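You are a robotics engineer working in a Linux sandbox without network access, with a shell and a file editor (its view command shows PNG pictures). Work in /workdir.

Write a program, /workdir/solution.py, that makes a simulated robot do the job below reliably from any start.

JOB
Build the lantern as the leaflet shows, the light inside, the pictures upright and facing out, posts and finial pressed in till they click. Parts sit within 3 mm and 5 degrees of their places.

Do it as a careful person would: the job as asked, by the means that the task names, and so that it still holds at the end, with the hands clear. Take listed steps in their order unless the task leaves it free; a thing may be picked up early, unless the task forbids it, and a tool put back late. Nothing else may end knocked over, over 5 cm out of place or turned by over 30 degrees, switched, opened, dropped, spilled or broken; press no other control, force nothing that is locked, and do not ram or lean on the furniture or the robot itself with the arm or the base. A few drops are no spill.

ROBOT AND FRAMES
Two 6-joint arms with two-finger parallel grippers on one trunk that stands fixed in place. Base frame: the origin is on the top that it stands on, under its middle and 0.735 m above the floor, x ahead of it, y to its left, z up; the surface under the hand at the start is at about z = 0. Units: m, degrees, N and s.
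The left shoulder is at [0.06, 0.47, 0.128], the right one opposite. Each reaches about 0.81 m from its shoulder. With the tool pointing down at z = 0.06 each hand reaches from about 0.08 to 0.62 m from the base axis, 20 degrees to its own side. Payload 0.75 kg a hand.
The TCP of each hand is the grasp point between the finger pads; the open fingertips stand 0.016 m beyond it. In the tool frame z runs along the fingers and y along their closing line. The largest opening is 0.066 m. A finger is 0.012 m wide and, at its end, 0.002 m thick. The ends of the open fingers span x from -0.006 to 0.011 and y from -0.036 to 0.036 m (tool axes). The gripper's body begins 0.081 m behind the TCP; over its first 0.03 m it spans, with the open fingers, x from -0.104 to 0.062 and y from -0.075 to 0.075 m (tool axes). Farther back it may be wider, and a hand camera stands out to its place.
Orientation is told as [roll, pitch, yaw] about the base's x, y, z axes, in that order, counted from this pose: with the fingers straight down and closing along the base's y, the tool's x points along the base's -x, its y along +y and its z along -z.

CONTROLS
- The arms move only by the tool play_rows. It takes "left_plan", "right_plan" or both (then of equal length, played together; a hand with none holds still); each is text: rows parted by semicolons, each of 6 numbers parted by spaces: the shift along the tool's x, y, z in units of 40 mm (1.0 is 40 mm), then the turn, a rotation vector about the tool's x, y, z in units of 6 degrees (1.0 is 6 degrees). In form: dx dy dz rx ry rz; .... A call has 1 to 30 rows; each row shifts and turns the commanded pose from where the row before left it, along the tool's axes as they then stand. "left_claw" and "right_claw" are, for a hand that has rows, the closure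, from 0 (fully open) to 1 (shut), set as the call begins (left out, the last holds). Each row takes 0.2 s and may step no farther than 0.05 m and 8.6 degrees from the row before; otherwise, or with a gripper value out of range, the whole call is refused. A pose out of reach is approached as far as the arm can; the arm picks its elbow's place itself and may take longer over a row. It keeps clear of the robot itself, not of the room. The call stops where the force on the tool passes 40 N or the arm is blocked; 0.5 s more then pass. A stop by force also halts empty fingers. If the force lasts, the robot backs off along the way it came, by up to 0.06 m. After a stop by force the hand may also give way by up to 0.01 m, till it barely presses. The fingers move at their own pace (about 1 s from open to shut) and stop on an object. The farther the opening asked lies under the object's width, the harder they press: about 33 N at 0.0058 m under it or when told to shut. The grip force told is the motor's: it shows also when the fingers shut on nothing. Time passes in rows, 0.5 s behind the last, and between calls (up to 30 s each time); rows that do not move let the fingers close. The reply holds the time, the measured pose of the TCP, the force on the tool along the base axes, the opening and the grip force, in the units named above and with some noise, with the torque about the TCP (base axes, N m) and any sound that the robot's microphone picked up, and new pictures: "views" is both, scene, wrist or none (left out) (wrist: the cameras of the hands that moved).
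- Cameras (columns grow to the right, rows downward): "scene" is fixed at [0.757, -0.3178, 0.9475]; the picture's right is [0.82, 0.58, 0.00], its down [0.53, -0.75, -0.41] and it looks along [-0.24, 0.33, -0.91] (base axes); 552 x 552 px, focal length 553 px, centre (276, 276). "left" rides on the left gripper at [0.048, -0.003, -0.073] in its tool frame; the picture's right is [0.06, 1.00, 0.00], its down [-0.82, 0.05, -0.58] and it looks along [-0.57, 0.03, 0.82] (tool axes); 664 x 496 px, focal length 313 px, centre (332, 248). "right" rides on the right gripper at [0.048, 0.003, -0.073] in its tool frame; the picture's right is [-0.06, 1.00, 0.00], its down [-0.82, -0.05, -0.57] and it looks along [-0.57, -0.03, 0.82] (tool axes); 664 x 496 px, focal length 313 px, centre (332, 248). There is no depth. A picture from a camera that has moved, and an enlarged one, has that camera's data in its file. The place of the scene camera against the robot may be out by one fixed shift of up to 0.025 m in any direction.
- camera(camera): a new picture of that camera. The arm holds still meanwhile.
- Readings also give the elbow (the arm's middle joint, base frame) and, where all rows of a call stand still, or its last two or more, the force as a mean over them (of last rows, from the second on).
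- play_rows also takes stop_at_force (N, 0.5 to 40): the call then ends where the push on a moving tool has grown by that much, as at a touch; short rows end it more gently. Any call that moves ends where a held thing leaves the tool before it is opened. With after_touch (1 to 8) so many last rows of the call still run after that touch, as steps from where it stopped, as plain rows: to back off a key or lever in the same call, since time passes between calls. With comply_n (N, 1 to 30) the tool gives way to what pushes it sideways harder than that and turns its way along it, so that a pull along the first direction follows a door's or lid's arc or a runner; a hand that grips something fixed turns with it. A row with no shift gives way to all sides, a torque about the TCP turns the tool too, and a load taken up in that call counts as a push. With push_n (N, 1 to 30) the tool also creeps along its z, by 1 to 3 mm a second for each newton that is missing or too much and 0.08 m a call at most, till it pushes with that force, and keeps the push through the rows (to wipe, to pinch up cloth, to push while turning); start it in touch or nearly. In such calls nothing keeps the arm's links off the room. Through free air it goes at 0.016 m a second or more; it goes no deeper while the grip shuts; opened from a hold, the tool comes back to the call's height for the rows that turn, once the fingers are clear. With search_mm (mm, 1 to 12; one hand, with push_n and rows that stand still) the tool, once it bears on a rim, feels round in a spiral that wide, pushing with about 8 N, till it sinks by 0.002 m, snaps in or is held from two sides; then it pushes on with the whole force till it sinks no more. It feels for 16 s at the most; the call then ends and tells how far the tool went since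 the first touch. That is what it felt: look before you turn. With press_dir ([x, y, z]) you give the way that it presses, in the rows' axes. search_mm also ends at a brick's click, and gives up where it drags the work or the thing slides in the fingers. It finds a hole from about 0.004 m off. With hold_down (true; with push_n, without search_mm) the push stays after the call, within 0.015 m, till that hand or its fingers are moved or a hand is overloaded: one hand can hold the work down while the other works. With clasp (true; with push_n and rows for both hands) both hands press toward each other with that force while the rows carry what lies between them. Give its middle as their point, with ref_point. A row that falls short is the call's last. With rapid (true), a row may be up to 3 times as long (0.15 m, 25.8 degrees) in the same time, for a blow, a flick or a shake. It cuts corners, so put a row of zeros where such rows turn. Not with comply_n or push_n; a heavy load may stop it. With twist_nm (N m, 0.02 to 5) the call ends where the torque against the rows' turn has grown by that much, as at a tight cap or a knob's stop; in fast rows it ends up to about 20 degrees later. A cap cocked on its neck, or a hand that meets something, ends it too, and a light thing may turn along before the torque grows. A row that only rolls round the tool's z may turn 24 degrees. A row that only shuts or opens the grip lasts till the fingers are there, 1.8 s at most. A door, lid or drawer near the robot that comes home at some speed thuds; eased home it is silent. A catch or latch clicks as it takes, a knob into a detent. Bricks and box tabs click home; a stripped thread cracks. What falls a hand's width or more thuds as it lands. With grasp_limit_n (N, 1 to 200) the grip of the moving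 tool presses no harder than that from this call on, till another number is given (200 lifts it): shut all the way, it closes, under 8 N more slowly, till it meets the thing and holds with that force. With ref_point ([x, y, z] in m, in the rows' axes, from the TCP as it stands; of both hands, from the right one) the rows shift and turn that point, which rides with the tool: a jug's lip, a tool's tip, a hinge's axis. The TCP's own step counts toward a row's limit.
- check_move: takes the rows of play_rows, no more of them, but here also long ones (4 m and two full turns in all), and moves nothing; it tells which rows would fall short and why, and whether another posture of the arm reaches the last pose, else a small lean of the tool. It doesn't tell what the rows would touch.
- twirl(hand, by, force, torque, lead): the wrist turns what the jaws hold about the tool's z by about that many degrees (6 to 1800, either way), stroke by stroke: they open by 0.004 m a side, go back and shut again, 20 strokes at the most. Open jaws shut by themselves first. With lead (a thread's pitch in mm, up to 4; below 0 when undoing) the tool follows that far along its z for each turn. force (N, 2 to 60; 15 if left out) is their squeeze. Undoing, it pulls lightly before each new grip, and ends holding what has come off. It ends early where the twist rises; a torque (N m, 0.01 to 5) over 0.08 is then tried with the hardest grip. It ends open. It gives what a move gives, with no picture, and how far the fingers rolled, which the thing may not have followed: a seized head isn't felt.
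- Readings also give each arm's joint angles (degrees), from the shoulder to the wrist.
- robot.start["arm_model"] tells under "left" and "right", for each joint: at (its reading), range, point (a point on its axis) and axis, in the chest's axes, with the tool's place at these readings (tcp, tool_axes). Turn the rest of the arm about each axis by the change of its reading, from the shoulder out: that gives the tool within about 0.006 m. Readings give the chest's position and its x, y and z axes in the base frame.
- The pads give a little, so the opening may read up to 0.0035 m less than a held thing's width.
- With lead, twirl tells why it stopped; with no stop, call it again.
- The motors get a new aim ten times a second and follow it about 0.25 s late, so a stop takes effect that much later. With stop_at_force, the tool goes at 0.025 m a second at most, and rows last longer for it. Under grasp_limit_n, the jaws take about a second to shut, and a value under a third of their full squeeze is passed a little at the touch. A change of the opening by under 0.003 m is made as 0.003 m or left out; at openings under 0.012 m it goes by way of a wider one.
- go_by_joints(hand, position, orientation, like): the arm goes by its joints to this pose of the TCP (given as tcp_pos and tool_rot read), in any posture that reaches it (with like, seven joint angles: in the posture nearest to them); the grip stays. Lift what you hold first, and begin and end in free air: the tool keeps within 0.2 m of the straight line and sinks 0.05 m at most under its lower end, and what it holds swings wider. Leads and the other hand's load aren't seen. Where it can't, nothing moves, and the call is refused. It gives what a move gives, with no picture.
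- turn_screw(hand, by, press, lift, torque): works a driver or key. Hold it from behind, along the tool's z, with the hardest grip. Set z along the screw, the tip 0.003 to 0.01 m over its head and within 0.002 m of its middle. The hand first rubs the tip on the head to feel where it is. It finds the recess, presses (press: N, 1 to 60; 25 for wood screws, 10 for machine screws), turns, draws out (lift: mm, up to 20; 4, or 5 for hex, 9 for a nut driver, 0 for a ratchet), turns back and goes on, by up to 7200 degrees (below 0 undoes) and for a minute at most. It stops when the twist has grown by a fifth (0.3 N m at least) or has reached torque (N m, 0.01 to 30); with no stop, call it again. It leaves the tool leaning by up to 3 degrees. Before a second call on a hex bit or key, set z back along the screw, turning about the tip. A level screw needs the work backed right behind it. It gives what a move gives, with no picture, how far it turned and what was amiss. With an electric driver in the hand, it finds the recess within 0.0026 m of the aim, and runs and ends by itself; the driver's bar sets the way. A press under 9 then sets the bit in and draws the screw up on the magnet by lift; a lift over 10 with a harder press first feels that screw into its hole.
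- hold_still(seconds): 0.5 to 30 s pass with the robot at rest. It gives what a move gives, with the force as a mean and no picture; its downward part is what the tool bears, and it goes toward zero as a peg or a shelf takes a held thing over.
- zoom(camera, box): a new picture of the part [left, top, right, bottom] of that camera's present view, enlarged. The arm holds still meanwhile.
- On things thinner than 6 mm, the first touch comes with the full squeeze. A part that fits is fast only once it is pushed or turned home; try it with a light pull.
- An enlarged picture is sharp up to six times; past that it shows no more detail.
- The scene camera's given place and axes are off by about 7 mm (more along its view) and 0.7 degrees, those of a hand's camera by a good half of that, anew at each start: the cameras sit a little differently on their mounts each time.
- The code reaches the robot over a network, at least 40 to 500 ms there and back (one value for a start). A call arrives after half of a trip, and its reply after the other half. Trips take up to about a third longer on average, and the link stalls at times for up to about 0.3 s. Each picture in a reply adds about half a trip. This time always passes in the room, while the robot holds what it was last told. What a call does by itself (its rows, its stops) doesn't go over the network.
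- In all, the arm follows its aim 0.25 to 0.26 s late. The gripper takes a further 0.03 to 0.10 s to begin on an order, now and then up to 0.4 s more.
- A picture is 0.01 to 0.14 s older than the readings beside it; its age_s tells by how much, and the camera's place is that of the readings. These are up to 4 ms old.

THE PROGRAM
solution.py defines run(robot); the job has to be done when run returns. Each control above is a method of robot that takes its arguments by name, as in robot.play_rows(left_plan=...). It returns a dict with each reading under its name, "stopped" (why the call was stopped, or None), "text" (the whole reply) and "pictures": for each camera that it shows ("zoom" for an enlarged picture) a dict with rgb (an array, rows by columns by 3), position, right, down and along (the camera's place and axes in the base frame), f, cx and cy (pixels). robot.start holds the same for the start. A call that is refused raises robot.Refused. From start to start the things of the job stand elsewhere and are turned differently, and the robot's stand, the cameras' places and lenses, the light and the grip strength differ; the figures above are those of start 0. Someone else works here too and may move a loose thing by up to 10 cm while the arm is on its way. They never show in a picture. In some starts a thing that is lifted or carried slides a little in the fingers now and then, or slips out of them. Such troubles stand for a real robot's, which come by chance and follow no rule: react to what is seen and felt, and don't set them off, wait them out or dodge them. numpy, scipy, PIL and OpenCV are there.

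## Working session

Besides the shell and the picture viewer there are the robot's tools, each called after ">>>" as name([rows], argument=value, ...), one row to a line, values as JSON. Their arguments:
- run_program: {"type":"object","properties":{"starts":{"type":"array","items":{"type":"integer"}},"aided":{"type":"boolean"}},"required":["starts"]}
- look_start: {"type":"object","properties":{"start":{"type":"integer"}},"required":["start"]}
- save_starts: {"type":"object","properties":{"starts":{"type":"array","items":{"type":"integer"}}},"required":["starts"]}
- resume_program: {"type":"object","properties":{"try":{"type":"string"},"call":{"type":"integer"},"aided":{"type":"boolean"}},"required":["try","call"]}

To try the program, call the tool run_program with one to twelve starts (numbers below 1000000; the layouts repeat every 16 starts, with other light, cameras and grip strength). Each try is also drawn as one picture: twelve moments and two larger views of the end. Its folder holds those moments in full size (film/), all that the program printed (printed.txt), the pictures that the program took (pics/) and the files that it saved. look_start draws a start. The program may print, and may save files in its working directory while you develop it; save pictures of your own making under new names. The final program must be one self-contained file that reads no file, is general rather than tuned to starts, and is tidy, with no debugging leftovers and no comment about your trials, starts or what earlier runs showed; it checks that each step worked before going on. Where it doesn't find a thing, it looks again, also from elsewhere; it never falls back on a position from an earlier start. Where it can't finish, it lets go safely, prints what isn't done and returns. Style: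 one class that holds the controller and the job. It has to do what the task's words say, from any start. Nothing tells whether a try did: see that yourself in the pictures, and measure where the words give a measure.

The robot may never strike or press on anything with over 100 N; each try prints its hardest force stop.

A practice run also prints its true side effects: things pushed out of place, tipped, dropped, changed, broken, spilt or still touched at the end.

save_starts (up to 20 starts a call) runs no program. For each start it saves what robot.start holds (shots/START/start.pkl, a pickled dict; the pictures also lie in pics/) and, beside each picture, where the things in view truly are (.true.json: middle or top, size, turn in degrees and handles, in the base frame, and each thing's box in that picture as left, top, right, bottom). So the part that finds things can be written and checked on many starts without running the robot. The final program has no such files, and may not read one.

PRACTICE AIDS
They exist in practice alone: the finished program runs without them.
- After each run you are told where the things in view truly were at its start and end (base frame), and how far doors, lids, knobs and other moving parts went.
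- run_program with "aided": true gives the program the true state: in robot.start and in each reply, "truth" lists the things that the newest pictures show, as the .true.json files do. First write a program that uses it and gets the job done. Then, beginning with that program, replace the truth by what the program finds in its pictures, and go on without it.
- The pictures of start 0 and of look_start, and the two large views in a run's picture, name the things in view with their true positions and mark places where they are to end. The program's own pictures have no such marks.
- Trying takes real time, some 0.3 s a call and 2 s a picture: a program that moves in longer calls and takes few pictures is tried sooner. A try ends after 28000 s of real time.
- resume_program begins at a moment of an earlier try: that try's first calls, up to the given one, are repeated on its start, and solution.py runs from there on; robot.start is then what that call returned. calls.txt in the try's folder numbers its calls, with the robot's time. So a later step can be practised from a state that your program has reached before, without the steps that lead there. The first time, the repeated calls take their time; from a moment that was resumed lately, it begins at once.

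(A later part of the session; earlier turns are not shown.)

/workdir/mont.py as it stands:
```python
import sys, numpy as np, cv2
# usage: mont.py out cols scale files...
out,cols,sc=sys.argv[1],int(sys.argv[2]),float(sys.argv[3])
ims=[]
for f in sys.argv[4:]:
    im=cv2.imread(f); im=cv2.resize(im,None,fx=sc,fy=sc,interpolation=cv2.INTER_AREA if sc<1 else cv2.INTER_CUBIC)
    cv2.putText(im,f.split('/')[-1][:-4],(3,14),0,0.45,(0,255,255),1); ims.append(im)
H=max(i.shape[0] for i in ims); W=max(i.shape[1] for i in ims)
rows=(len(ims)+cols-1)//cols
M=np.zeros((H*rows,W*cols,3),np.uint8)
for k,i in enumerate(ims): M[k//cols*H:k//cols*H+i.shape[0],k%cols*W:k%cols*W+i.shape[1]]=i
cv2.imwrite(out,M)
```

```bash
cd /workdir; head -30 runs/006_start3/printed.txt; ls runs/006_start3/pics | grep png; python3 -c "
import pickle
L=pickle.load(open('runs/006_start3/log.pkl','rb'))
for i,(n,k,r) in enumerate(L):
    if n=='play_rows' and i>1: print(i+1,r.get('right_tcp_pos'),r.get('right_joint angles'),r['stopped'], [l for l in r['text'].split('\n') if not l.startswith(('left_','right_','chest','time'))])
" | cut -c1-260
```

```text
left [ 74.  163.   -7.8] -> [ 75.4 162.1 -11.1] [-0.2, 0.4, 0.3] [10.3, -5.8, 5.1] 1.9 None
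right [123.4 466.2   5.1] -> [121.4 464.6  -0.6] [-1.1, 0.4, 0.2] [-10.6, -7.3, -5.4] 6.3 None
right [ 22.  181.6 -74.3] -> [ 21.6 169.1 -77.9] [-1.6, 0.4, 0.0] [-3.3, -4.4, -1.2] 8.6 None
time_s: 8.6
left_tcp_pos: [0.4008, 0.2994, 0.2469]
left_tool_rot: [-0.2, 0.5, 0.2]
left_contact_force: [7.0, -3.9, 3.2]
left_wrist_torque: [0.11, 0.07, 0.07]
left_finger_gap: 0.0661
left_finger_force: 0.1
left_joint angles: [26.4, 4.5, 0.0, 80.8, 0.4, 95.0, 26.5]
left_elbow: [0.134, 0.4331, 0.4219]
right_tcp_pos: [0.4696, -0.0825, 0.1364]
right_tool_rot: [-1.6, 0.4, 0.0]
right_contact_force: [-3.3, -4.4, -1.2]
right_wrist_torque: [-0.07, 0.02, 0.11]
right_finger_gap: 0.0661
right_finger_force: 0.0
right_joint angles: [43.7, 56.9, 0.0, 14.9, -0.9, 109.6, 43.4]
right_elbow: [0.2651, -0.2738, 0.242]
right hand out of reach, approached as far as the arm can: row 7 (row 7: the arm is stretched; short by 0.011 m and 0.0 degrees)
right joints allow a turn about the tool's z of: [130.0, -210.0]
chest position: [-0.0001, -0.0001, 0.1281]
chest axes: [[1.0, 0.0, 0.0], [0.0, 1.0, 0.0], [0.0, 0.0, 1.0]]
right [0. 0. 0.] -> [ 2.   3.2 -4.8] [-1.1, 0.1, 0.0] [5.6, 4.7, -3.2] 10.4 None
right [0. 0. 0.] -> [-0.4 -0.7 -2. ] [-1.4, 0.4, 0.0] [5.9, 5.1, -2.1] 11.9 None
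right [1. 0. 0.] -> [0.  0.  0.2] [-1.4, 0.4, 0.0] [5.4, 6.3, -2.1] 13.0 None
right [1. 0. 0.] -> [0.  0.  0.2] [-1.4, 0.4, 0.0] [5.9, 5.2, -2.7] 14.2 None
right [1. 0. 0.] -> [-0.1  0.   0.1] [-1.4, 0.4, 0.0] [4.9, 4.9, -1.6] 15.3 None
right [1. 0. 0.] -> [0.3 0.2 0. ] [-1.3, 0.3, 0.0] [6.8, 6.4, -1.0] 16.4 None
000_left.png
000_right.png
000_scene.png
004_right.png
037_right.png
038_zoom.png
039_right.png
041_right.png
043_zoom.png
044_left.png
044_scene.png
045_zoom.png
3 [0.4696, -0.0825, 0.1364] [43.7, 56.9, 0.0, 14.9, -0.9, 109.6, 43.4] None ['right hand out of reach, approached as far as the arm can: row 7 (row 7: the arm is stretched; short by 0.011 m and 0.0 degrees)', "right joints allow a turn about the tool's z of: [
4 [0.4716, -0.0793, 0.1316] [43.7, 57.9, 0.0, 13.8, -0.7, 109.2, 43.4] None ["right joints allow a turn about the tool's z of: [130.0, -210.0]"]
5 [0.4712, -0.08, 0.1296] [43.7, 57.9, 0.0, 14.2, -0.7, 109.2, 43.4] None ["right joints allow a turn about the tool's z of: [130.0, -210.0]"]
6 [0.4712, -0.08, 0.1298] [43.7, 57.8, 0.0, 14.3, -0.7, 109.2, 43.4] None ["right joints allow a turn about the tool's z of: [130.0, -210.0]"]
7 [0.4712, -0.08, 0.13] [43.7, 57.8, 0.0, 14.3, -0.7, 109.2, 43.4] None ["right joints allow a turn about the tool's z of: [0.0, 0.0]"]
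8 [0.4711, -0.08, 0.1301] [43.7, 57.8, 0.0, 14.3, -0.7, 109.2, 43.4] None ["right joints allow a turn about the tool's z of: [130.0, -210.0]"]
9 [0.4714, -0.0798, 0.1301] [43.7, 57.4, 0.0, 15.0, -0.7, 108.7, 43.4] None ["right joints allow a turn about the tool's z of: [0.0, 0.0]"]
10 [0.4703, -0.0807, 0.129] [43.7, 57.0, 0.0, 16.1, -0.7, 108.5, 43.4] None ["right joints allow a turn about the tool's z of: [130.0, -210.0]"]
11 [0.4705, -0.081, 0.13] [43.7, 57.0, 0.0, 16.0, -0.7, 108.6, 43.4] None ["right joints allow a turn about the tool's z of: [130.0, -210.0]"]
12 [0.471, -0.0802, 0.1295] [43.7, 56.9, 0.0, 16.3, -0.7, 108.2, 43.4] None ["right joints allow a turn about the tool's z of: [130.0, -210.0]"]
13 [0.4703, -0.0809, 0.1277] [43.7, 55.9, 0.0, 18.5, -0.7, 107.1, 43.4] None ["right joints allow a turn about the tool's z of: [130.0, -210.0]"]
14 [0.4704, -0.0807, 0.1281] [43.7, 56.2, 0.0, 17.9, -0.7, 107.4, 43.4] None ["right joints allow a turn about the tool's z of: [130.0, -210.0]"]
15 [0.4702, -0.0807, 0.1287] [43.7, 56.6, 0.0, 17.0, -0.7, 107.9, 43.5] None ["right joints allow a turn about the tool's z of: [130.0, -210.0]"]
16 [0.4698, -0.0798, 0.1372] [43.8, 56.2, 0.0, 16.1, -0.7, 108.4, 43.6] None ["right joints allow a turn about the tool's z of: [130.0, -220.0]"]
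17 [0.4695, -0.0796, 0.1378] [43.9, 56.2, 0.0, 16.0, -0.7, 108.5, 43.6] None ["right joints allow a turn about the tool's z of: [130.0, -220.0]"]
18 [0.4695, -0.0795, 0.1404] [43.9, 56.1, 0.0, 15.6, -0.7, 108.6, 43.6] None ["right joints allow a turn about the tool's z of: [130.0, -220.0]"]
19 [0.4696, -0.0793, 0.1355] [43.9, 57.0, 0.0, 14.8, -0.7, 109.1, 43.6] None ["right joints allow a turn about the tool's z of: [130.0, -210.0]"]
20 [0.47, -0.0789, 0.1281] [43.9, 56.6, 0.0, 17.1, -0.7, 107.6, 43.6] None ["right joints allow a turn about the tool's z of: [130.0, -210.0]"]
21 [0.4696, -0.0792, 0.1306] [43.9, 54.7, 0.0, 20.3, -0.7, 105.8, 43.7] None ["right joints allow a turn about the tool's z of: [130.0, -210.0]"]
22 [0.4682, -0.0804, 0.1294] [43.9, 54.8, 0.0, 20.5, -0.7, 106.3, 43.7] None ["right joints allow a turn about the tool's z of: [130.0, -210.0]"]
23 [0.4692, -0.0797, 0.131] [43.9, 55.6, 0.0, 18.6, -0.7, 107.1, 43.7] None ["right joints allow a turn about the tool's z of: [130.0, -210.0]"]
24 [0.4692, -0.0797, 0.1312] [43.9, 55.6, 0.0, 18.5, -0.7, 107.1, 43.6] None ["right joints allow a turn about the tool's z of: [130.0, -210.0]"]
25 [0.4682, -0.0804, 0.1446] [43.9, 55.6, 0.0, 15.7, -0.7, 109.0, 43.6] None ["right joints allow a turn about the tool's z of: [130.0, -210.0]"]
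26 [0.4683, -0.0803, 0.145] [43.9, 56.0, 0.0, 14.9, -0.7, 109.4, 43.6] None ["right joints allow a turn about the tool's z of: [130.0, -210.0]"]
27 [0.4683, -0.0803, 0.145] [43.9, 56.0, 0.0, 14.9, -0.7, 109.4, 43.6] None ["right joints allow a turn about the tool's z of: [130.0, -210.0]"]
28 [0.4696, -0.0791, 0.1323] [43.9, 55.4, 0.0, 18.7, -0.7, 106.8, 43.7] None ["right joints allow a turn about the tool's z of: [130.0, -210.0]"]
29 [0.4683, -0.0803, 0.1286] [43.9, 55.2, 0.0, 19.7, -0.7, 106.7, 43.7] None ["right joints allow a turn about the tool's z of: [130.0, -210.0]"]
32 [0.4739, -0.068, 0.0901] [44.2, 50.3, 0.0, 36.7, 0.0, 90.7, 44.2] None ["right joints allow a turn about the tool's z of: [130.0, -220.0]"]
33 [0.469, -0.0713, 0.1216] [44.3, 57.7, 0.0, 16.1, 0.0, 106.9, 44.1] None ['right hand out of reach, approached as far as the arm can: row 2 (row 2: the arm is stretched; short by 0.011 m and 0.0 degrees)', "right joints allow a turn about the tool's z of: [1
34 [0.4728, -0.193, 0.16] [33.8, 28.3, 0.0, 62.5, 0.2, 88.6, 34.0] None ["right joints allow a turn about the tool's z of: [140.0, -200.0]"]
36 [0.4717, -0.1934, 0.1619] [33.8, 28.1, 0.0, 62.4, 0.3, 88.9, 33.9] None ['left hand out of reach, approached as far as the arm can: row 15 (row 15: the arm is stretched; short by 0.016 m and 5.0 degrees)', "left joints allow a turn about the tool's z of: [1
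```

```bash
cd /workdir; P=runs/006_start3/pics; python3 mont.py v/a.png 3 0.85 $P/037_right.png $P/038_zoom.png $P/039_right.png $P/041_right.png $P/043_zoom.png $P/044_left.png; cat $P/038_zoom.json
```

```text
{"position": [0.4213, -0.0754, 0.2013], "right": [0.0605, 0.9977, -0.0278], "down": [0.8229, -0.034, 0.5672], "along": [0.565, -0.0572, -0.8231], "f": 787.3, "cx": 332.0, "cy": 422.8, "age_s": 0.031}
```

View /workdir/v/a.png

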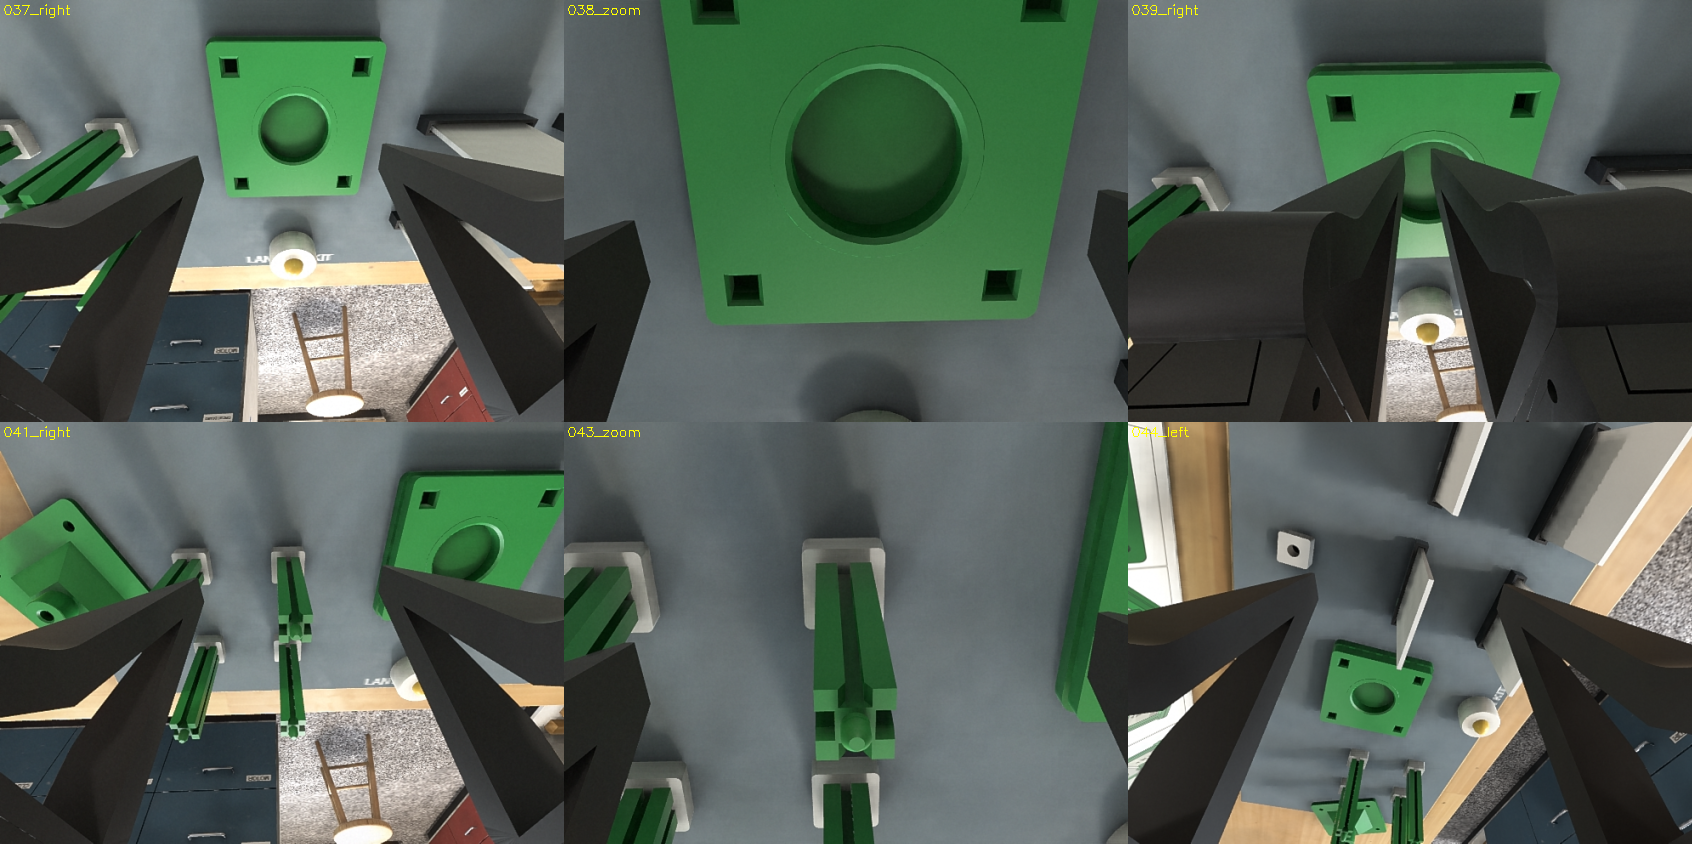

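```bash
cd /workdir
cat > exp_head.py <<'E'
import numpy as np, pickle
from scipy.spatial.transform import Rotation as Rot
R0=np.diag([-1.,1,-1])
def R_of(rpy): return Rot.from_euler('xyz',rpy,degrees=True).as_matrix()@R0
def proj(p,X):
    d=np.array(X)-p['position']; z=d@p['along']
    return p['cx']+p['f']*(d@p['right'])/z, p['cy']+p['f']*(d@p['down'])/z, p['f']/z
class X:
    def __init__(s,robot):
        s.robot=robot; s.st=dict(robot.start); s.log=[]; s.cmd={h:s.pose(h) for h in('left','right')}; s.pics=dict(robot.start['pictures'])
    def call(s,n,**k):
        r=getattr(s.robot,n)(**k); s.st.update({a:b for a,b in r.items() if a!='pictures'}); s.pics.update(r.get('pictures',{}))
        s.log.append((n,k,{a:b for a,b in s.st.items() if a not in('pictures','arm_model')},dict(s.cmd),r.get('pictures')))
        if 'reach' in r['text'] or r['stopped']: print(len(s.log),r['stopped'],[l for l in r['text'].split('\n') if 'reach' in l])
        return r
    def pose(s,h): return np.array(s.st[h+'_tcp_pos']),R_of(s.st[h+'_tool_rot'])
    def goto(s,h,p1,R1,still=0,step=0.03,**k):
        if np.shape(R1)==(3,): R1=R_of(R1)
        p,R=s.cmd[h]; dp=np.array(p1)-p; rv=Rot.from_matrix(R.T@R1).as_rotvec()
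        n=int(max(1,np.ceil(np.linalg.norm(dp)/step),np.ceil(np.degrees(np.linalg.norm(rv))/7)))
        rows=[]
        for i in range(n):
            Ri=R@Rot.from_rotvec(rv*i/n).as_matrix()
            rows.append(' '.join('%.5f'%x for x in np.r_[Ri.T@dp/n/0.04,np.degrees(rv)/n/6]))
        rows+=['0 0 0 0 0 0']*still
        s.cmd[h]=(np.array(p1,float),R1)
        return s.call('play_rows',**{h+'_plan':';'.join(rows)},**k)
    def rel(s,h,d,**k): return s.goto(h,s.cmd[h][0]+d,s.cmd[h][1],**k)
    def zoomat(s,cam,P,half):
        p=s.pics[cam]; u,v,sc=proj(p,P); H,W=p['rgb'].shape[:2]; a=max(half*sc,H/12); b=a*W/H
        u=np.clip(u,b,W-b); v=np.clip(v,a,H-a)
        return s.call('zoom',camera=cam,box=[int(u-b),int(v-a),int(u+b),int(v+a)])
    def save(s): pickle.dump(s.log,open('log.pkl','wb'))
E
cat exp_head.py - > solution.py <<'E'
def run(robot):
    x=X(robot); h='right'
    x.goto(h,[0.40,-0.45,0.22],[0,0,0])
    x.goto(h,[0.42,-0.25,0.2],[0,-20,0],still=3)
    for i in range(3): x.rel(h,np.zeros(3),still=4)
    for ax in range(3):
        for s in [1]*10+[-1]*14+[1]*4:
            d=np.zeros(3); d[ax]=s*0.001; x.rel(h,d)
    c=x.pics['scene']['position']; P=np.array([0.47,-0.25,0.2])
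    v=c-P; v[2]=0; az=np.degrees(np.arctan2(v[1],v[0]))
    x.goto(h,P,[0,0,0])
    for yaw in (az+90,az,az-90):
        R=R_of([0,0,yaw]); ax=np.cross([0,0,1],v/np.linalg.norm(v))
        el=np.arctan2(c[2]-P[2],np.linalg.norm(v))
        R=Rot.from_rotvec(-ax*el).as_matrix()@R
        x.goto(h,P,R,still=2,right_claw=0.6); x.zoomat('scene',P-R[:,2]*0.09,0.14)
    x.save()
E
```

```text
(no output)
```

>>> run_program(starts=[2])

```text
start 2: the program ran to its end; ended at 100 s after 96 calls; force stops 0; side effects: none; picture: runs/007_start2/film.png
truly, at the start (base frame, m): light puck middle [0.638, -0.032, 0.023], turned -43.0 degrees; picture panel middle [0.557, 0.058, 0.051], turned 90.0 degrees; picture panel middle [0.557, 0.16, 0.051], turned 90.0 degrees; picture panel middle [0.472, 0.058, 0.051], turned 90.0 degrees; picture panel middle [0.472, 0.16, 0.051], turned 90.0 degrees; lantern roof middle [0.38, -0.265, 0.03], turned 90.0 degrees; corner post middle [0.555, -0.195, 0.061], turned 90.0 degrees; corner post middle [0.555, -0.265, 0.061], turned 90.0 degrees; corner post middle [0.477, -0.195, 0.061], turned 90.0 degrees; corner post middle [0.477, -0.265, 0.061], turned 90.0 degrees; finial middle [0.337, 0.089, 0.02], turned -74.0 degrees; leaflet middle [0.166, -0.08, 0.133], turned 92.0 degrees; lantern base middle [0.47, -0.07, 0.02], turned 90.0 degrees; lantern kit board middle [0.47, -0.07, 0.013], turned 90.0 degrees
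truly, at the end (base frame, m): light puck middle [0.638, -0.032, 0.023], turned -43.0 degrees; picture panel middle [0.557, 0.058, 0.051], turned 90.0 degrees; picture panel middle [0.557, 0.16, 0.051], turned 90.0 degrees; picture panel middle [0.472, 0.058, 0.051], turned 90.0 degrees; picture panel middle [0.472, 0.16, 0.051], turned 90.0 degrees; lantern roof middle [0.38, -0.265, 0.03], turned 90.0 degrees; corner post middle [0.555, -0.195, 0.061], turned 90.0 degrees; corner post middle [0.555, -0.265, 0.061], turned 90.0 degrees; corner post middle [0.477, -0.195, 0.061], turned 90.0 degrees; corner post middle [0.477, -0.265, 0.061], turned 90.0 degrees; finial middle [0.337, 0.089, 0.02], turned -74.0 degrees; lantern base middle [0.47, -0.07, 0.02], turned 90.0 degrees; lantern kit board middle [0.47, -0.07, 0.013], turned 90.0 degrees; leaflet middle [0.166, -0.08, 0.133], turned 92.0 degrees
95 None ['right hand out of reach, approached as far as the arm can: row 12 (row 12: joint 6 at its end (1 is at the shoulder); short by 0.001 m and 6.0 degrees)']
```

```bash
cd /workdir; cat > kin.py <<'E'
import numpy as np
from scipy.spatial.transform import Rotation as Rot
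R0=np.diag([-1.,1,-1])
def R_of(rpy): return Rot.from_euler('xyz',rpy,degrees=True).as_matrix()@R0
SH={'left':np.array([0.06,0.47,0.1281]),'right':np.array([0.06,-0.47,0.1281])}
L1=np.hypot(.3,.06);OFF=np.arctan2(.06,.3);L2=.3;L3=.2
def Rz(a): c,s=np.cos(a),np.sin(a); return np.array([[c,-s,0],[s,c,0],[0,0,1.]])
def Ry(a): c,s=np.cos(a),np.sin(a); return np.array([[c,0,s],[0,1.,0],[-s,0,c]])
def ik(h,p,R):
    w=p-L3*R[:,2]-SH[h]; a=np.arctan2(w[1],w[0]); r=np.hypot(w[0],w[1]); d=np.linalg.norm(w)
    c=(d*d-L1*L1-L2*L2)/(2*L1*L2)
    if c>1: return None
    e=np.arccos(c); q2=np.arctan2(r,w[2])-np.arctan2(L2*np.sin(e),L1+L2*c)-OFF; q4=e+OFF
    M=(Rz(a)@Ry(q2+q4)).T@R
    return np.array([a,q2,q4,np.arctan2(M[1,2],M[0,2]),np.arccos(M[2,2]),np.arctan2(M[2,1],-M[2,0])])
def fk(h,q):
    A=Rz(q[0]); w=SH[h]+A@(L1*Ry(q[1]+OFF)[:,2]+L2*Ry(q[1]+q[2])[:,2])
    R=A@Ry(q[1]+q[2])@Rz(q[3])@Ry(q[4])@Rz(q[5]); return w+L3*R[:,2],R
E
python3 -c "
import pickle,numpy as np
from kin import *
np.set_printoptions(precision=2,suppress=True,linewidth=200)
L=pickle.load(open('runs/007_start2/log.pkl','rb'))
for i,(n,k,st,cmd,pics) in enumerate(L[:89]):
    p,R=cmd['right']; pm=np.array(st['right_tcp_pos']); Rm=R_of(st['right_tool_rot'])
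    qc=np.degrees(ik('right',p,R)); qm=np.degrees(ik('right',pm,Rm))
    if i<6 or i%2==0: print(i,(p-[.42,-.25,.2])*1e3,(pm-p)*1e3,qm-qc,st['right_contact_force'])
    if i==3: print(qm,st['right_joint angles'])
"; P=runs/007_start2/pics; python3 mont.py v/a.png 3 1.1 $P/*zoom.png
```

```text
0 [ -20. -200.   20.] [-0.6 -1.7 -2.6] [ 0.23  0.25  0.22 -0.87  0.08 -0.04] [-5.5, -0.7, -3.2]
1 [0. 0. 0.] [-0.1 -5.6 -7.9] [-0.28  0.37  0.94 -0.77 -0.01 -0.35] [-7.1, -7.0, -2.7]
2 [0. 0. 0.] [ 0.1 -5.4 -7.6] [-0.27  0.42  0.83 -0.76  0.06 -0.36] [-7.4, -5.9, -2.3]
3 [0. 0. 0.] [ 0.3 -5.2 -7.4] [-0.26  0.46  0.74 -0.76  0.11 -0.36] [-5.1, -4.7, -2.8]
[ 36.77   1.95  96.62 -13.7   67.07  40.11] [36.8, 2.0, 0.0, 96.6, -13.7, 67.0, 40.1]
4 [0. 0. 0.] [ 0.2 -5.  -7.5] [-0.2   0.43  0.82 -0.85 -0.   -0.25] [-4.9, -5.1, -2.5]
5 [1. 0. 0.] [-0.5 -4.8 -7.4] [-0.14  0.32  0.94 -0.81 -0.04 -0.12] [-4.9, -4.8, -1.7]
6 [2. 0. 0.] [-1.2 -4.7 -8.5] [-0.05  0.34  1.1  -0.87 -0.05  0.03] [-7.7, -7.2, -2.2]
8 [4. 0. 0.] [-1.2 -2.9 -7.6] [ 0.2   0.38  0.91 -0.98 -0.08  0.27] [-7.7, -5.3, -4.8]
10 [6. 0. 0.] [-2.2 -2.5 -8.1] [ 0.31  0.33  1.04 -0.95 -0.06  0.38] [-7.6, -4.5, -2.6]
12 [8. 0. 0.] [-3.5 -2.  -8. ] [ 0.53  0.16  1.27 -1.12 -0.11  0.76] [-8.3, -4.9, -3.9]
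14 [10.  0.  0.] [-3.6 -2.1 -7.1] [ 0.5   0.15  1.08 -1.02  0.15  0.64] [-7.6, -5.0, -2.6]
16 [8. 0. 0.] [-1.1 -2.2 -6.8] [ 0.36  0.45  0.69 -1.2   0.11  0.57] [-2.5, -1.4, -1.0]
18 [6. 0. 0.] [ 1.2 -1.7 -7.1] [ 0.18  0.76  0.38 -1.11 -0.09  0.28] [7.0, 4.7, 3.9]
20 [4. 0. 0.] [ 2.2 -1.4 -7.9] [ 0.17  1.01  0.23 -1.19 -0.12  0.32] [7.3, 3.9, 1.8]
22 [2. 0. 0.] [  2.7  -1.5 -10.3] [ 0.06  1.32  0.25 -1.07 -0.16  0.24] [10.0, 5.1, 2.3]
24 [0. 0. 0.] [ 3.3 -1.6 -9.8] [-0.01  1.38  0.08 -1.03 -0.08  0.14] [8.9, 5.7, 1.7]
26 [-2.  0.  0.] [ 3.3 -1.4 -9.7] [ 0.01  1.41  0.04 -1.03 -0.05  0.15] [10.7, 6.6, 1.3]
28 [-4.  0.  0.] [ 3.1 -1.7 -9.6] [ 0.05  1.39  0.04 -1.14  0.06  0.32] [10.4, 6.8, 2.0]
30 [-2.  0.  0.] [ 0.9 -1.8 -9.6] [ 0.19  1.    0.52 -1.08 -0.08  0.36] [1.5, 2.1, -0.2]
32 [0. 0. 0.] [-1.  -1.8 -9.4] [ 0.41  0.68  0.89 -1.25 -0.14  0.74] [-0.4, 0.5, -0.8]
34 [0. 2. 0.] [-0.9 -3.8 -9.1] [ 0.15  0.46  1.11 -1.17 -0.19  0.47] [-5.8, -5.1, -4.3]
36 [0. 4. 0.] [-0.7 -4.8 -7.2] [ 0.04  0.28  0.99 -1.18  0.    0.3 ] [-7.1, -6.6, -3.5]
38 [0. 6. 0.] [-0.8 -4.7 -7.1] [ 0.01  0.22  1.04 -1.06 -0.08  0.12] [-7.1, -6.3, -3.5]
40 [0. 8. 0.] [-0.7 -3.6 -7.1] [ 0.13  0.36  0.87 -1.08 -0.01  0.24] [-6.8, -7.0, -3.6]
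42 [ 0. 10.  0.] [-1.3 -4.5 -6.8] [ 0.08  0.16  1.06 -1.06 -0.01  0.18] [-6.5, -7.8, -3.1]
44 [0. 8. 0.] [-0.5 -1.9 -6.4] [ 0.34  0.43  0.68 -1.18 -0.07  0.45] [-3.2, -2.5, 0.7]
46 [0. 6. 0.] [-0.4  0.2 -6.5] [ 0.57  0.61  0.51 -1.24 -0.16  0.7 ] [0.3, 1.4, 1.6]
48 [0. 4. 0.] [ 0.9  0.8 -6.5] [ 0.54  0.81  0.28 -1.28 -0.24  0.87] [3.2, 5.1, 2.5]
50 [0. 2. 0.] [ 0.7  2.4 -7.2] [ 0.77  1.06  0.08 -1.36 -0.1   1.13] [5.2, 3.8, 0.7]
52 [0. 0. 0.] [ 1.9  1.4 -8. ] [ 0.57  1.32 -0.12 -1.33  0.08  0.93] [6.1, 6.1, 2.3]
54 [ 0. -2.  0.] [  1.3   1.9 -10.2] [ 0.67  1.48  0.07 -1.34 -0.02  1.11] [6.6, 7.0, 2.1]
56 [ 0. -4.  0.] [  1.4   1.4 -10.4] [ 0.61  1.44  0.16 -1.34 -0.1   1.06] [7.5, 5.9, 0.8]
58 [ 0. -2.  0.] [  1.3  -0.8 -10.4] [ 0.34  1.18  0.48 -1.27 -0.21  0.79] [4.1, 3.1, -0.1]
60 [0. 0. 0.] [  1.2  -2.8 -10.3] [ 0.1   0.94  0.75 -1.21 -0.3   0.55] [3.8, 3.1, 0.6]
62 [0. 0. 2.] [  0.4  -3.6 -12.3] [ 0.1   0.95  1.09 -1.26 -0.35  0.63] [0.9, -0.8, -2.9]
64 [0. 0. 4.] [ -0.5  -4.3 -14. ] [ 0.09  0.99  1.3  -1.23 -0.25  0.65] [-2.5, -2.8, -5.0]
66 [0. 0. 6.] [  0.   -4.  -14.5] [ 0.08  1.02  1.37 -1.25 -0.47  0.77] [-2.7, -2.5, -5.4]
68 [0. 0. 8.] [ -0.5  -4.4 -15.7] [ 0.09  1.01  1.6  -1.28 -0.54  0.82] [-1.5, -1.6, -5.5]
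70 [ 0.  0. 10.] [ -0.3  -3.7 -14.7] [ 0.16  1.07  1.33 -1.27 -0.32  0.83] [-0.5, -1.9, -5.4]
72 [0. 0. 8.] [ -0.3  -3.3 -11.9] [ 0.2   0.97  0.93 -1.22  0.03  0.75] [-3.3, -2.7, -5.2]
74 [0. 0. 6.] [ 0.8 -2.3 -9.4] [ 0.21  0.89  0.63 -1.23 -0.1   0.7 ] [3.0, 2.7, 0.2]
76 [0. 0. 4.] [ 2.  -1.2 -7. ] [ 0.2   0.89  0.24 -1.16 -0.13  0.58] [4.7, 4.3, 2.8]
78 [0. 0. 2.] [ 1.6 -1.4 -6.7] [ 0.19  0.79  0.31 -1.13 -0.12  0.48] [5.5, 3.8, 3.5]
80 [0. 0. 0.] [ 1.1 -1.5 -6.2] [ 0.24  0.78  0.2  -1.15  0.14  0.51] [2.8, 2.9, 3.3]
82 [ 0.  0. -2.] [ 1.8 -1.  -4.2] [ 0.23  0.66  0.03 -1.14  0.04  0.35] [3.6, 1.9, 4.1]
84 [ 0.  0. -4.] [ 1.6 -1.  -3.8] [ 0.25  0.62 -0.01 -1.14  0.11  0.36] [3.2, 1.0, 4.2]
86 [ 0.  0. -2.] [ 1.5 -1.1 -6.1] [ 0.21  0.7   0.32 -1.1  -0.21  0.39] [1.4, -0.1, 1.0]
88 [0. 0. 0.] [ 0.7 -1.7 -8.5] [ 0.24  0.75  0.68 -1.17 -0.32  0.52] [1.1, -0.5, -0.3]
```

View /workdir/v/a.png

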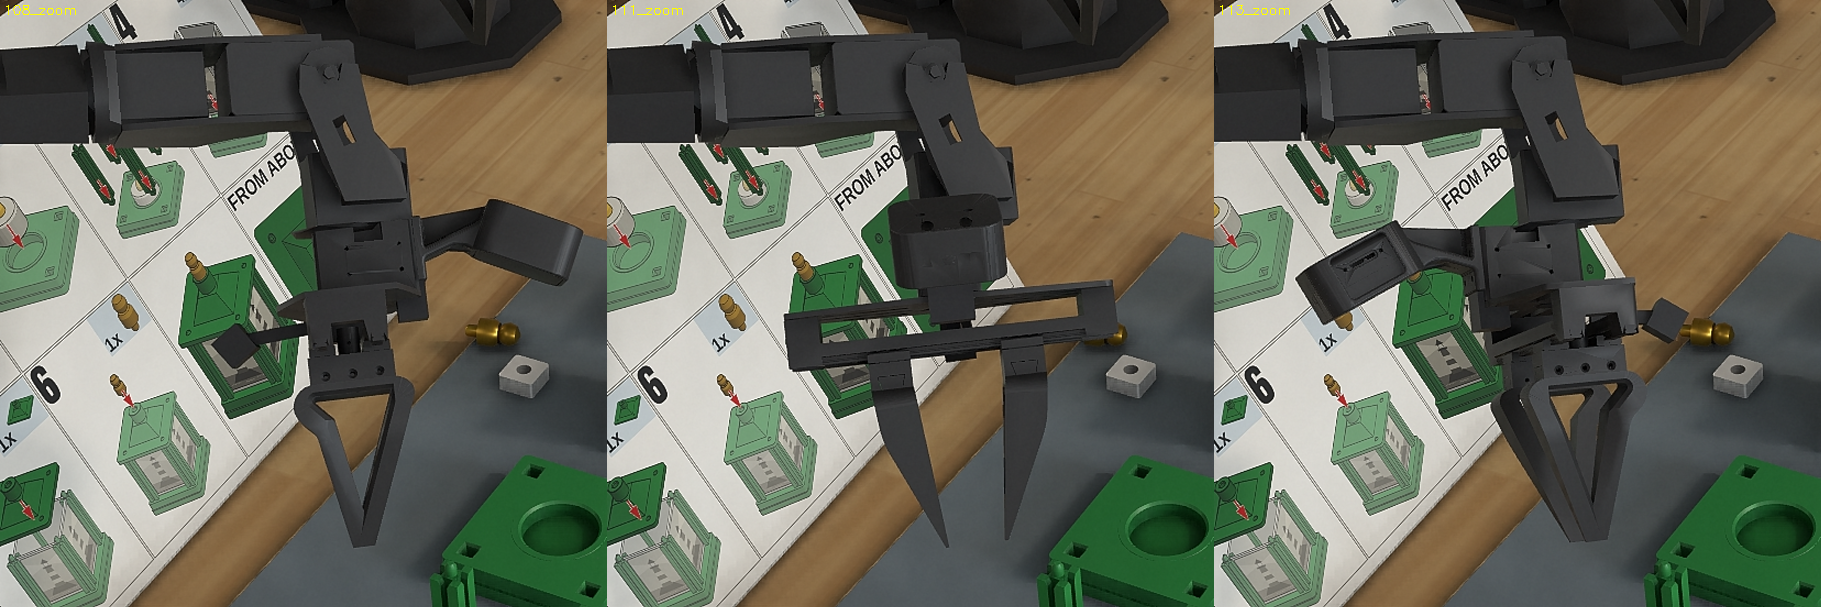

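```bash
cd /workdir
cat exp_head.py - > solution.py <<'E'
def look(eye,target,flip=False):
    # tool pose whose camera at eye looks at target
    a=np.array(target,float)-eye; a/=np.linalg.norm(a)
    y=np.cross([0,0,1.],a); y/=np.linalg.norm(y); x=np.cross(y,a)
    R=np.c_[x,y,a]@Rot.from_rotvec([0,np.radians(15),0]).as_matrix()
    return np.array(eye)-R@[0.048,0,-0.073],R
def run(robot):
    x=X(robot); y0=-0.07
    def shot(h,eye,tg,zooms,**k):
        p,R=look(np.array(eye),tg); x.goto(h,p+[0,0,0.008],R,still=2,views='wrist',**k)
        for P,half in zooms: x.zoomat(h,P,half)
    for P,half in [((0.47,y0,0.02),0.08),((0.516,y0-0.16,0.06),0.08),((0.38,y0-0.195,0.03),0.08),((0.337,0.089,0.02),0.06),((0.638,-0.032,0.02),0.06),((0.515,y0+0.18,0.05),0.11)]:
        x.zoomat('scene',P,half)
    x.goto('left',[0.38,0.2,0.22],[0,0,0])
    x.goto('right',[0.38,-0.45,0.22],[0,0,0],views='wrist')
    shot('right',(0.36,-0.42,0.19),(0.39,-0.265,0.03),[((0.38,-0.265,0.03),0.07)])
    shot('right',(0.46,-0.45,0.17),(0.477,-0.265,0.08),[((0.477,-0.265,0.06),0.06),((0.477,-0.265,0.1),0.02)])
    x.goto('right',[0.45,-0.35,0.2],[0,0,45])
    x.goto('right',[0.477,-0.255,0.14],[0,0,0],views='wrist',still=2); x.zoomat('right',(0.477,-0.265,0.1),0.02)
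    x.goto('right',[0.44,-0.2,0.17],[0,-10,30])
    shot('right',(0.39,-0.14,0.2),(0.47,y0,0.029),[((0.47,y0,0.029),0.07),((0.431,y0-0.039,0.029),0.02)])
    shot('right',(0.44,-0.16,0.2),(0.638,-0.032,0.02),[((0.638,-0.032,0.02),0.04)])
    x.goto('right',[0.4,-0.35,0.22],[0,0,0],views='wrist',right_claw=0.5,still=2)
    shot('left',(0.37,0.24,0.17),(0.36,0.08,0.02),[((0.337,0.089,0.02),0.03),((0.385,0.06,0.02),0.03)])
    shot('left',(0.36,0.27,0.2),(0.472,0.16,0.06),[((0.472,0.16,0.05),0.07)])
    shot('left',(0.47,0.34,0.19),(0.472,0.16,0.06),[((0.472,0.16,0.05),0.07)])
    x.save()
E
```

```text
(no output)
```

>>> run_program(starts=[2])

```text
start 2: the program ran to its end; ended at 39 s after 30 calls; force stops 0; side effects: none; picture: runs/008_start2/film.png
truly, at the start (base frame, m): light puck middle [0.638, -0.032, 0.023], turned -43.0 degrees; picture panel middle [0.557, 0.058, 0.051], turned 90.0 degrees; picture panel middle [0.557, 0.16, 0.051], turned 90.0 degrees; picture panel middle [0.472, 0.058, 0.051], turned 90.0 degrees; picture panel middle [0.472, 0.16, 0.051], turned 90.0 degrees; lantern roof middle [0.38, -0.265, 0.03], turned 90.0 degrees; corner post middle [0.555, -0.195, 0.061], turned 90.0 degrees; corner post middle [0.555, -0.265, 0.061], turned 90.0 degrees; corner post middle [0.477, -0.195, 0.061], turned 90.0 degrees; corner post middle [0.477, -0.265, 0.061], turned 90.0 degrees; finial middle [0.337, 0.089, 0.02], turned -74.0 degrees; leaflet middle [0.166, -0.08, 0.133], turned 92.0 degrees; lantern base middle [0.47, -0.07, 0.02], turned 90.0 degrees; lantern kit board middle [0.47, -0.07, 0.013], turned 90.0 degrees
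truly, at the end (base frame, m): light puck middle [0.638, -0.032, 0.023], turned -43.0 degrees; picture panel middle [0.557, 0.058, 0.051], turned 90.0 degrees; picture panel middle [0.557, 0.16, 0.051], turned 90.0 degrees; picture panel middle [0.472, 0.058, 0.051], turned 90.0 degrees; picture panel middle [0.472, 0.16, 0.051], turned 90.0 degrees; lantern roof middle [0.38, -0.265, 0.03], turned 90.0 degrees; corner post middle [0.555, -0.195, 0.061], turned 90.0 degrees; corner post middle [0.555, -0.265, 0.061], turned 90.0 degrees; corner post middle [0.477, -0.195, 0.061], turned 90.0 degrees; corner post middle [0.477, -0.265, 0.061], turned 90.0 degrees; finial middle [0.337, 0.089, 0.02], turned -74.0 degrees; lantern base middle [0.47, -0.07, 0.02], turned 90.0 degrees; lantern kit board middle [0.47, -0.07, 0.013], turned 90.0 degrees; leaflet middle [0.166, -0.08, 0.133], turned 92.0 degrees
```

```bash
cd /workdir; ls runs/008_start2/pics/*.png | xargs -n1 basename | tr '\n' ' '
```

```text
000_left.png 000_right.png 000_scene.png 001_zoom.png 002_zoom.png 003_zoom.png 004_zoom.png 005_zoom.png 006_zoom.png 008_right.png 010_right.png 011_zoom.png 012_right.png 014_zoom.png 015_zoom.png 017_right.png 019_zoom.png 021_right.png 022_zoom.png 023_zoom.png 024_right.png 026_zoom.png 027_right.png 028_left.png 030_zoom.png 031_zoom.png 032_left.png 033_zoom.png 034_left.png 036_zoom.png 
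```

```bash
cd /workdir; P=runs/008_start2/pics; python3 mont.py v/a.png 3 0.85 $P/011_zoom.png $P/014_zoom.png $P/015_zoom.png $P/019_zoom.png $P/022_zoom.png $P/023_zoom.png $P/026_zoom.png $P/030_zoom.png $P/033_zoom.png
```

```text
(no output)
```

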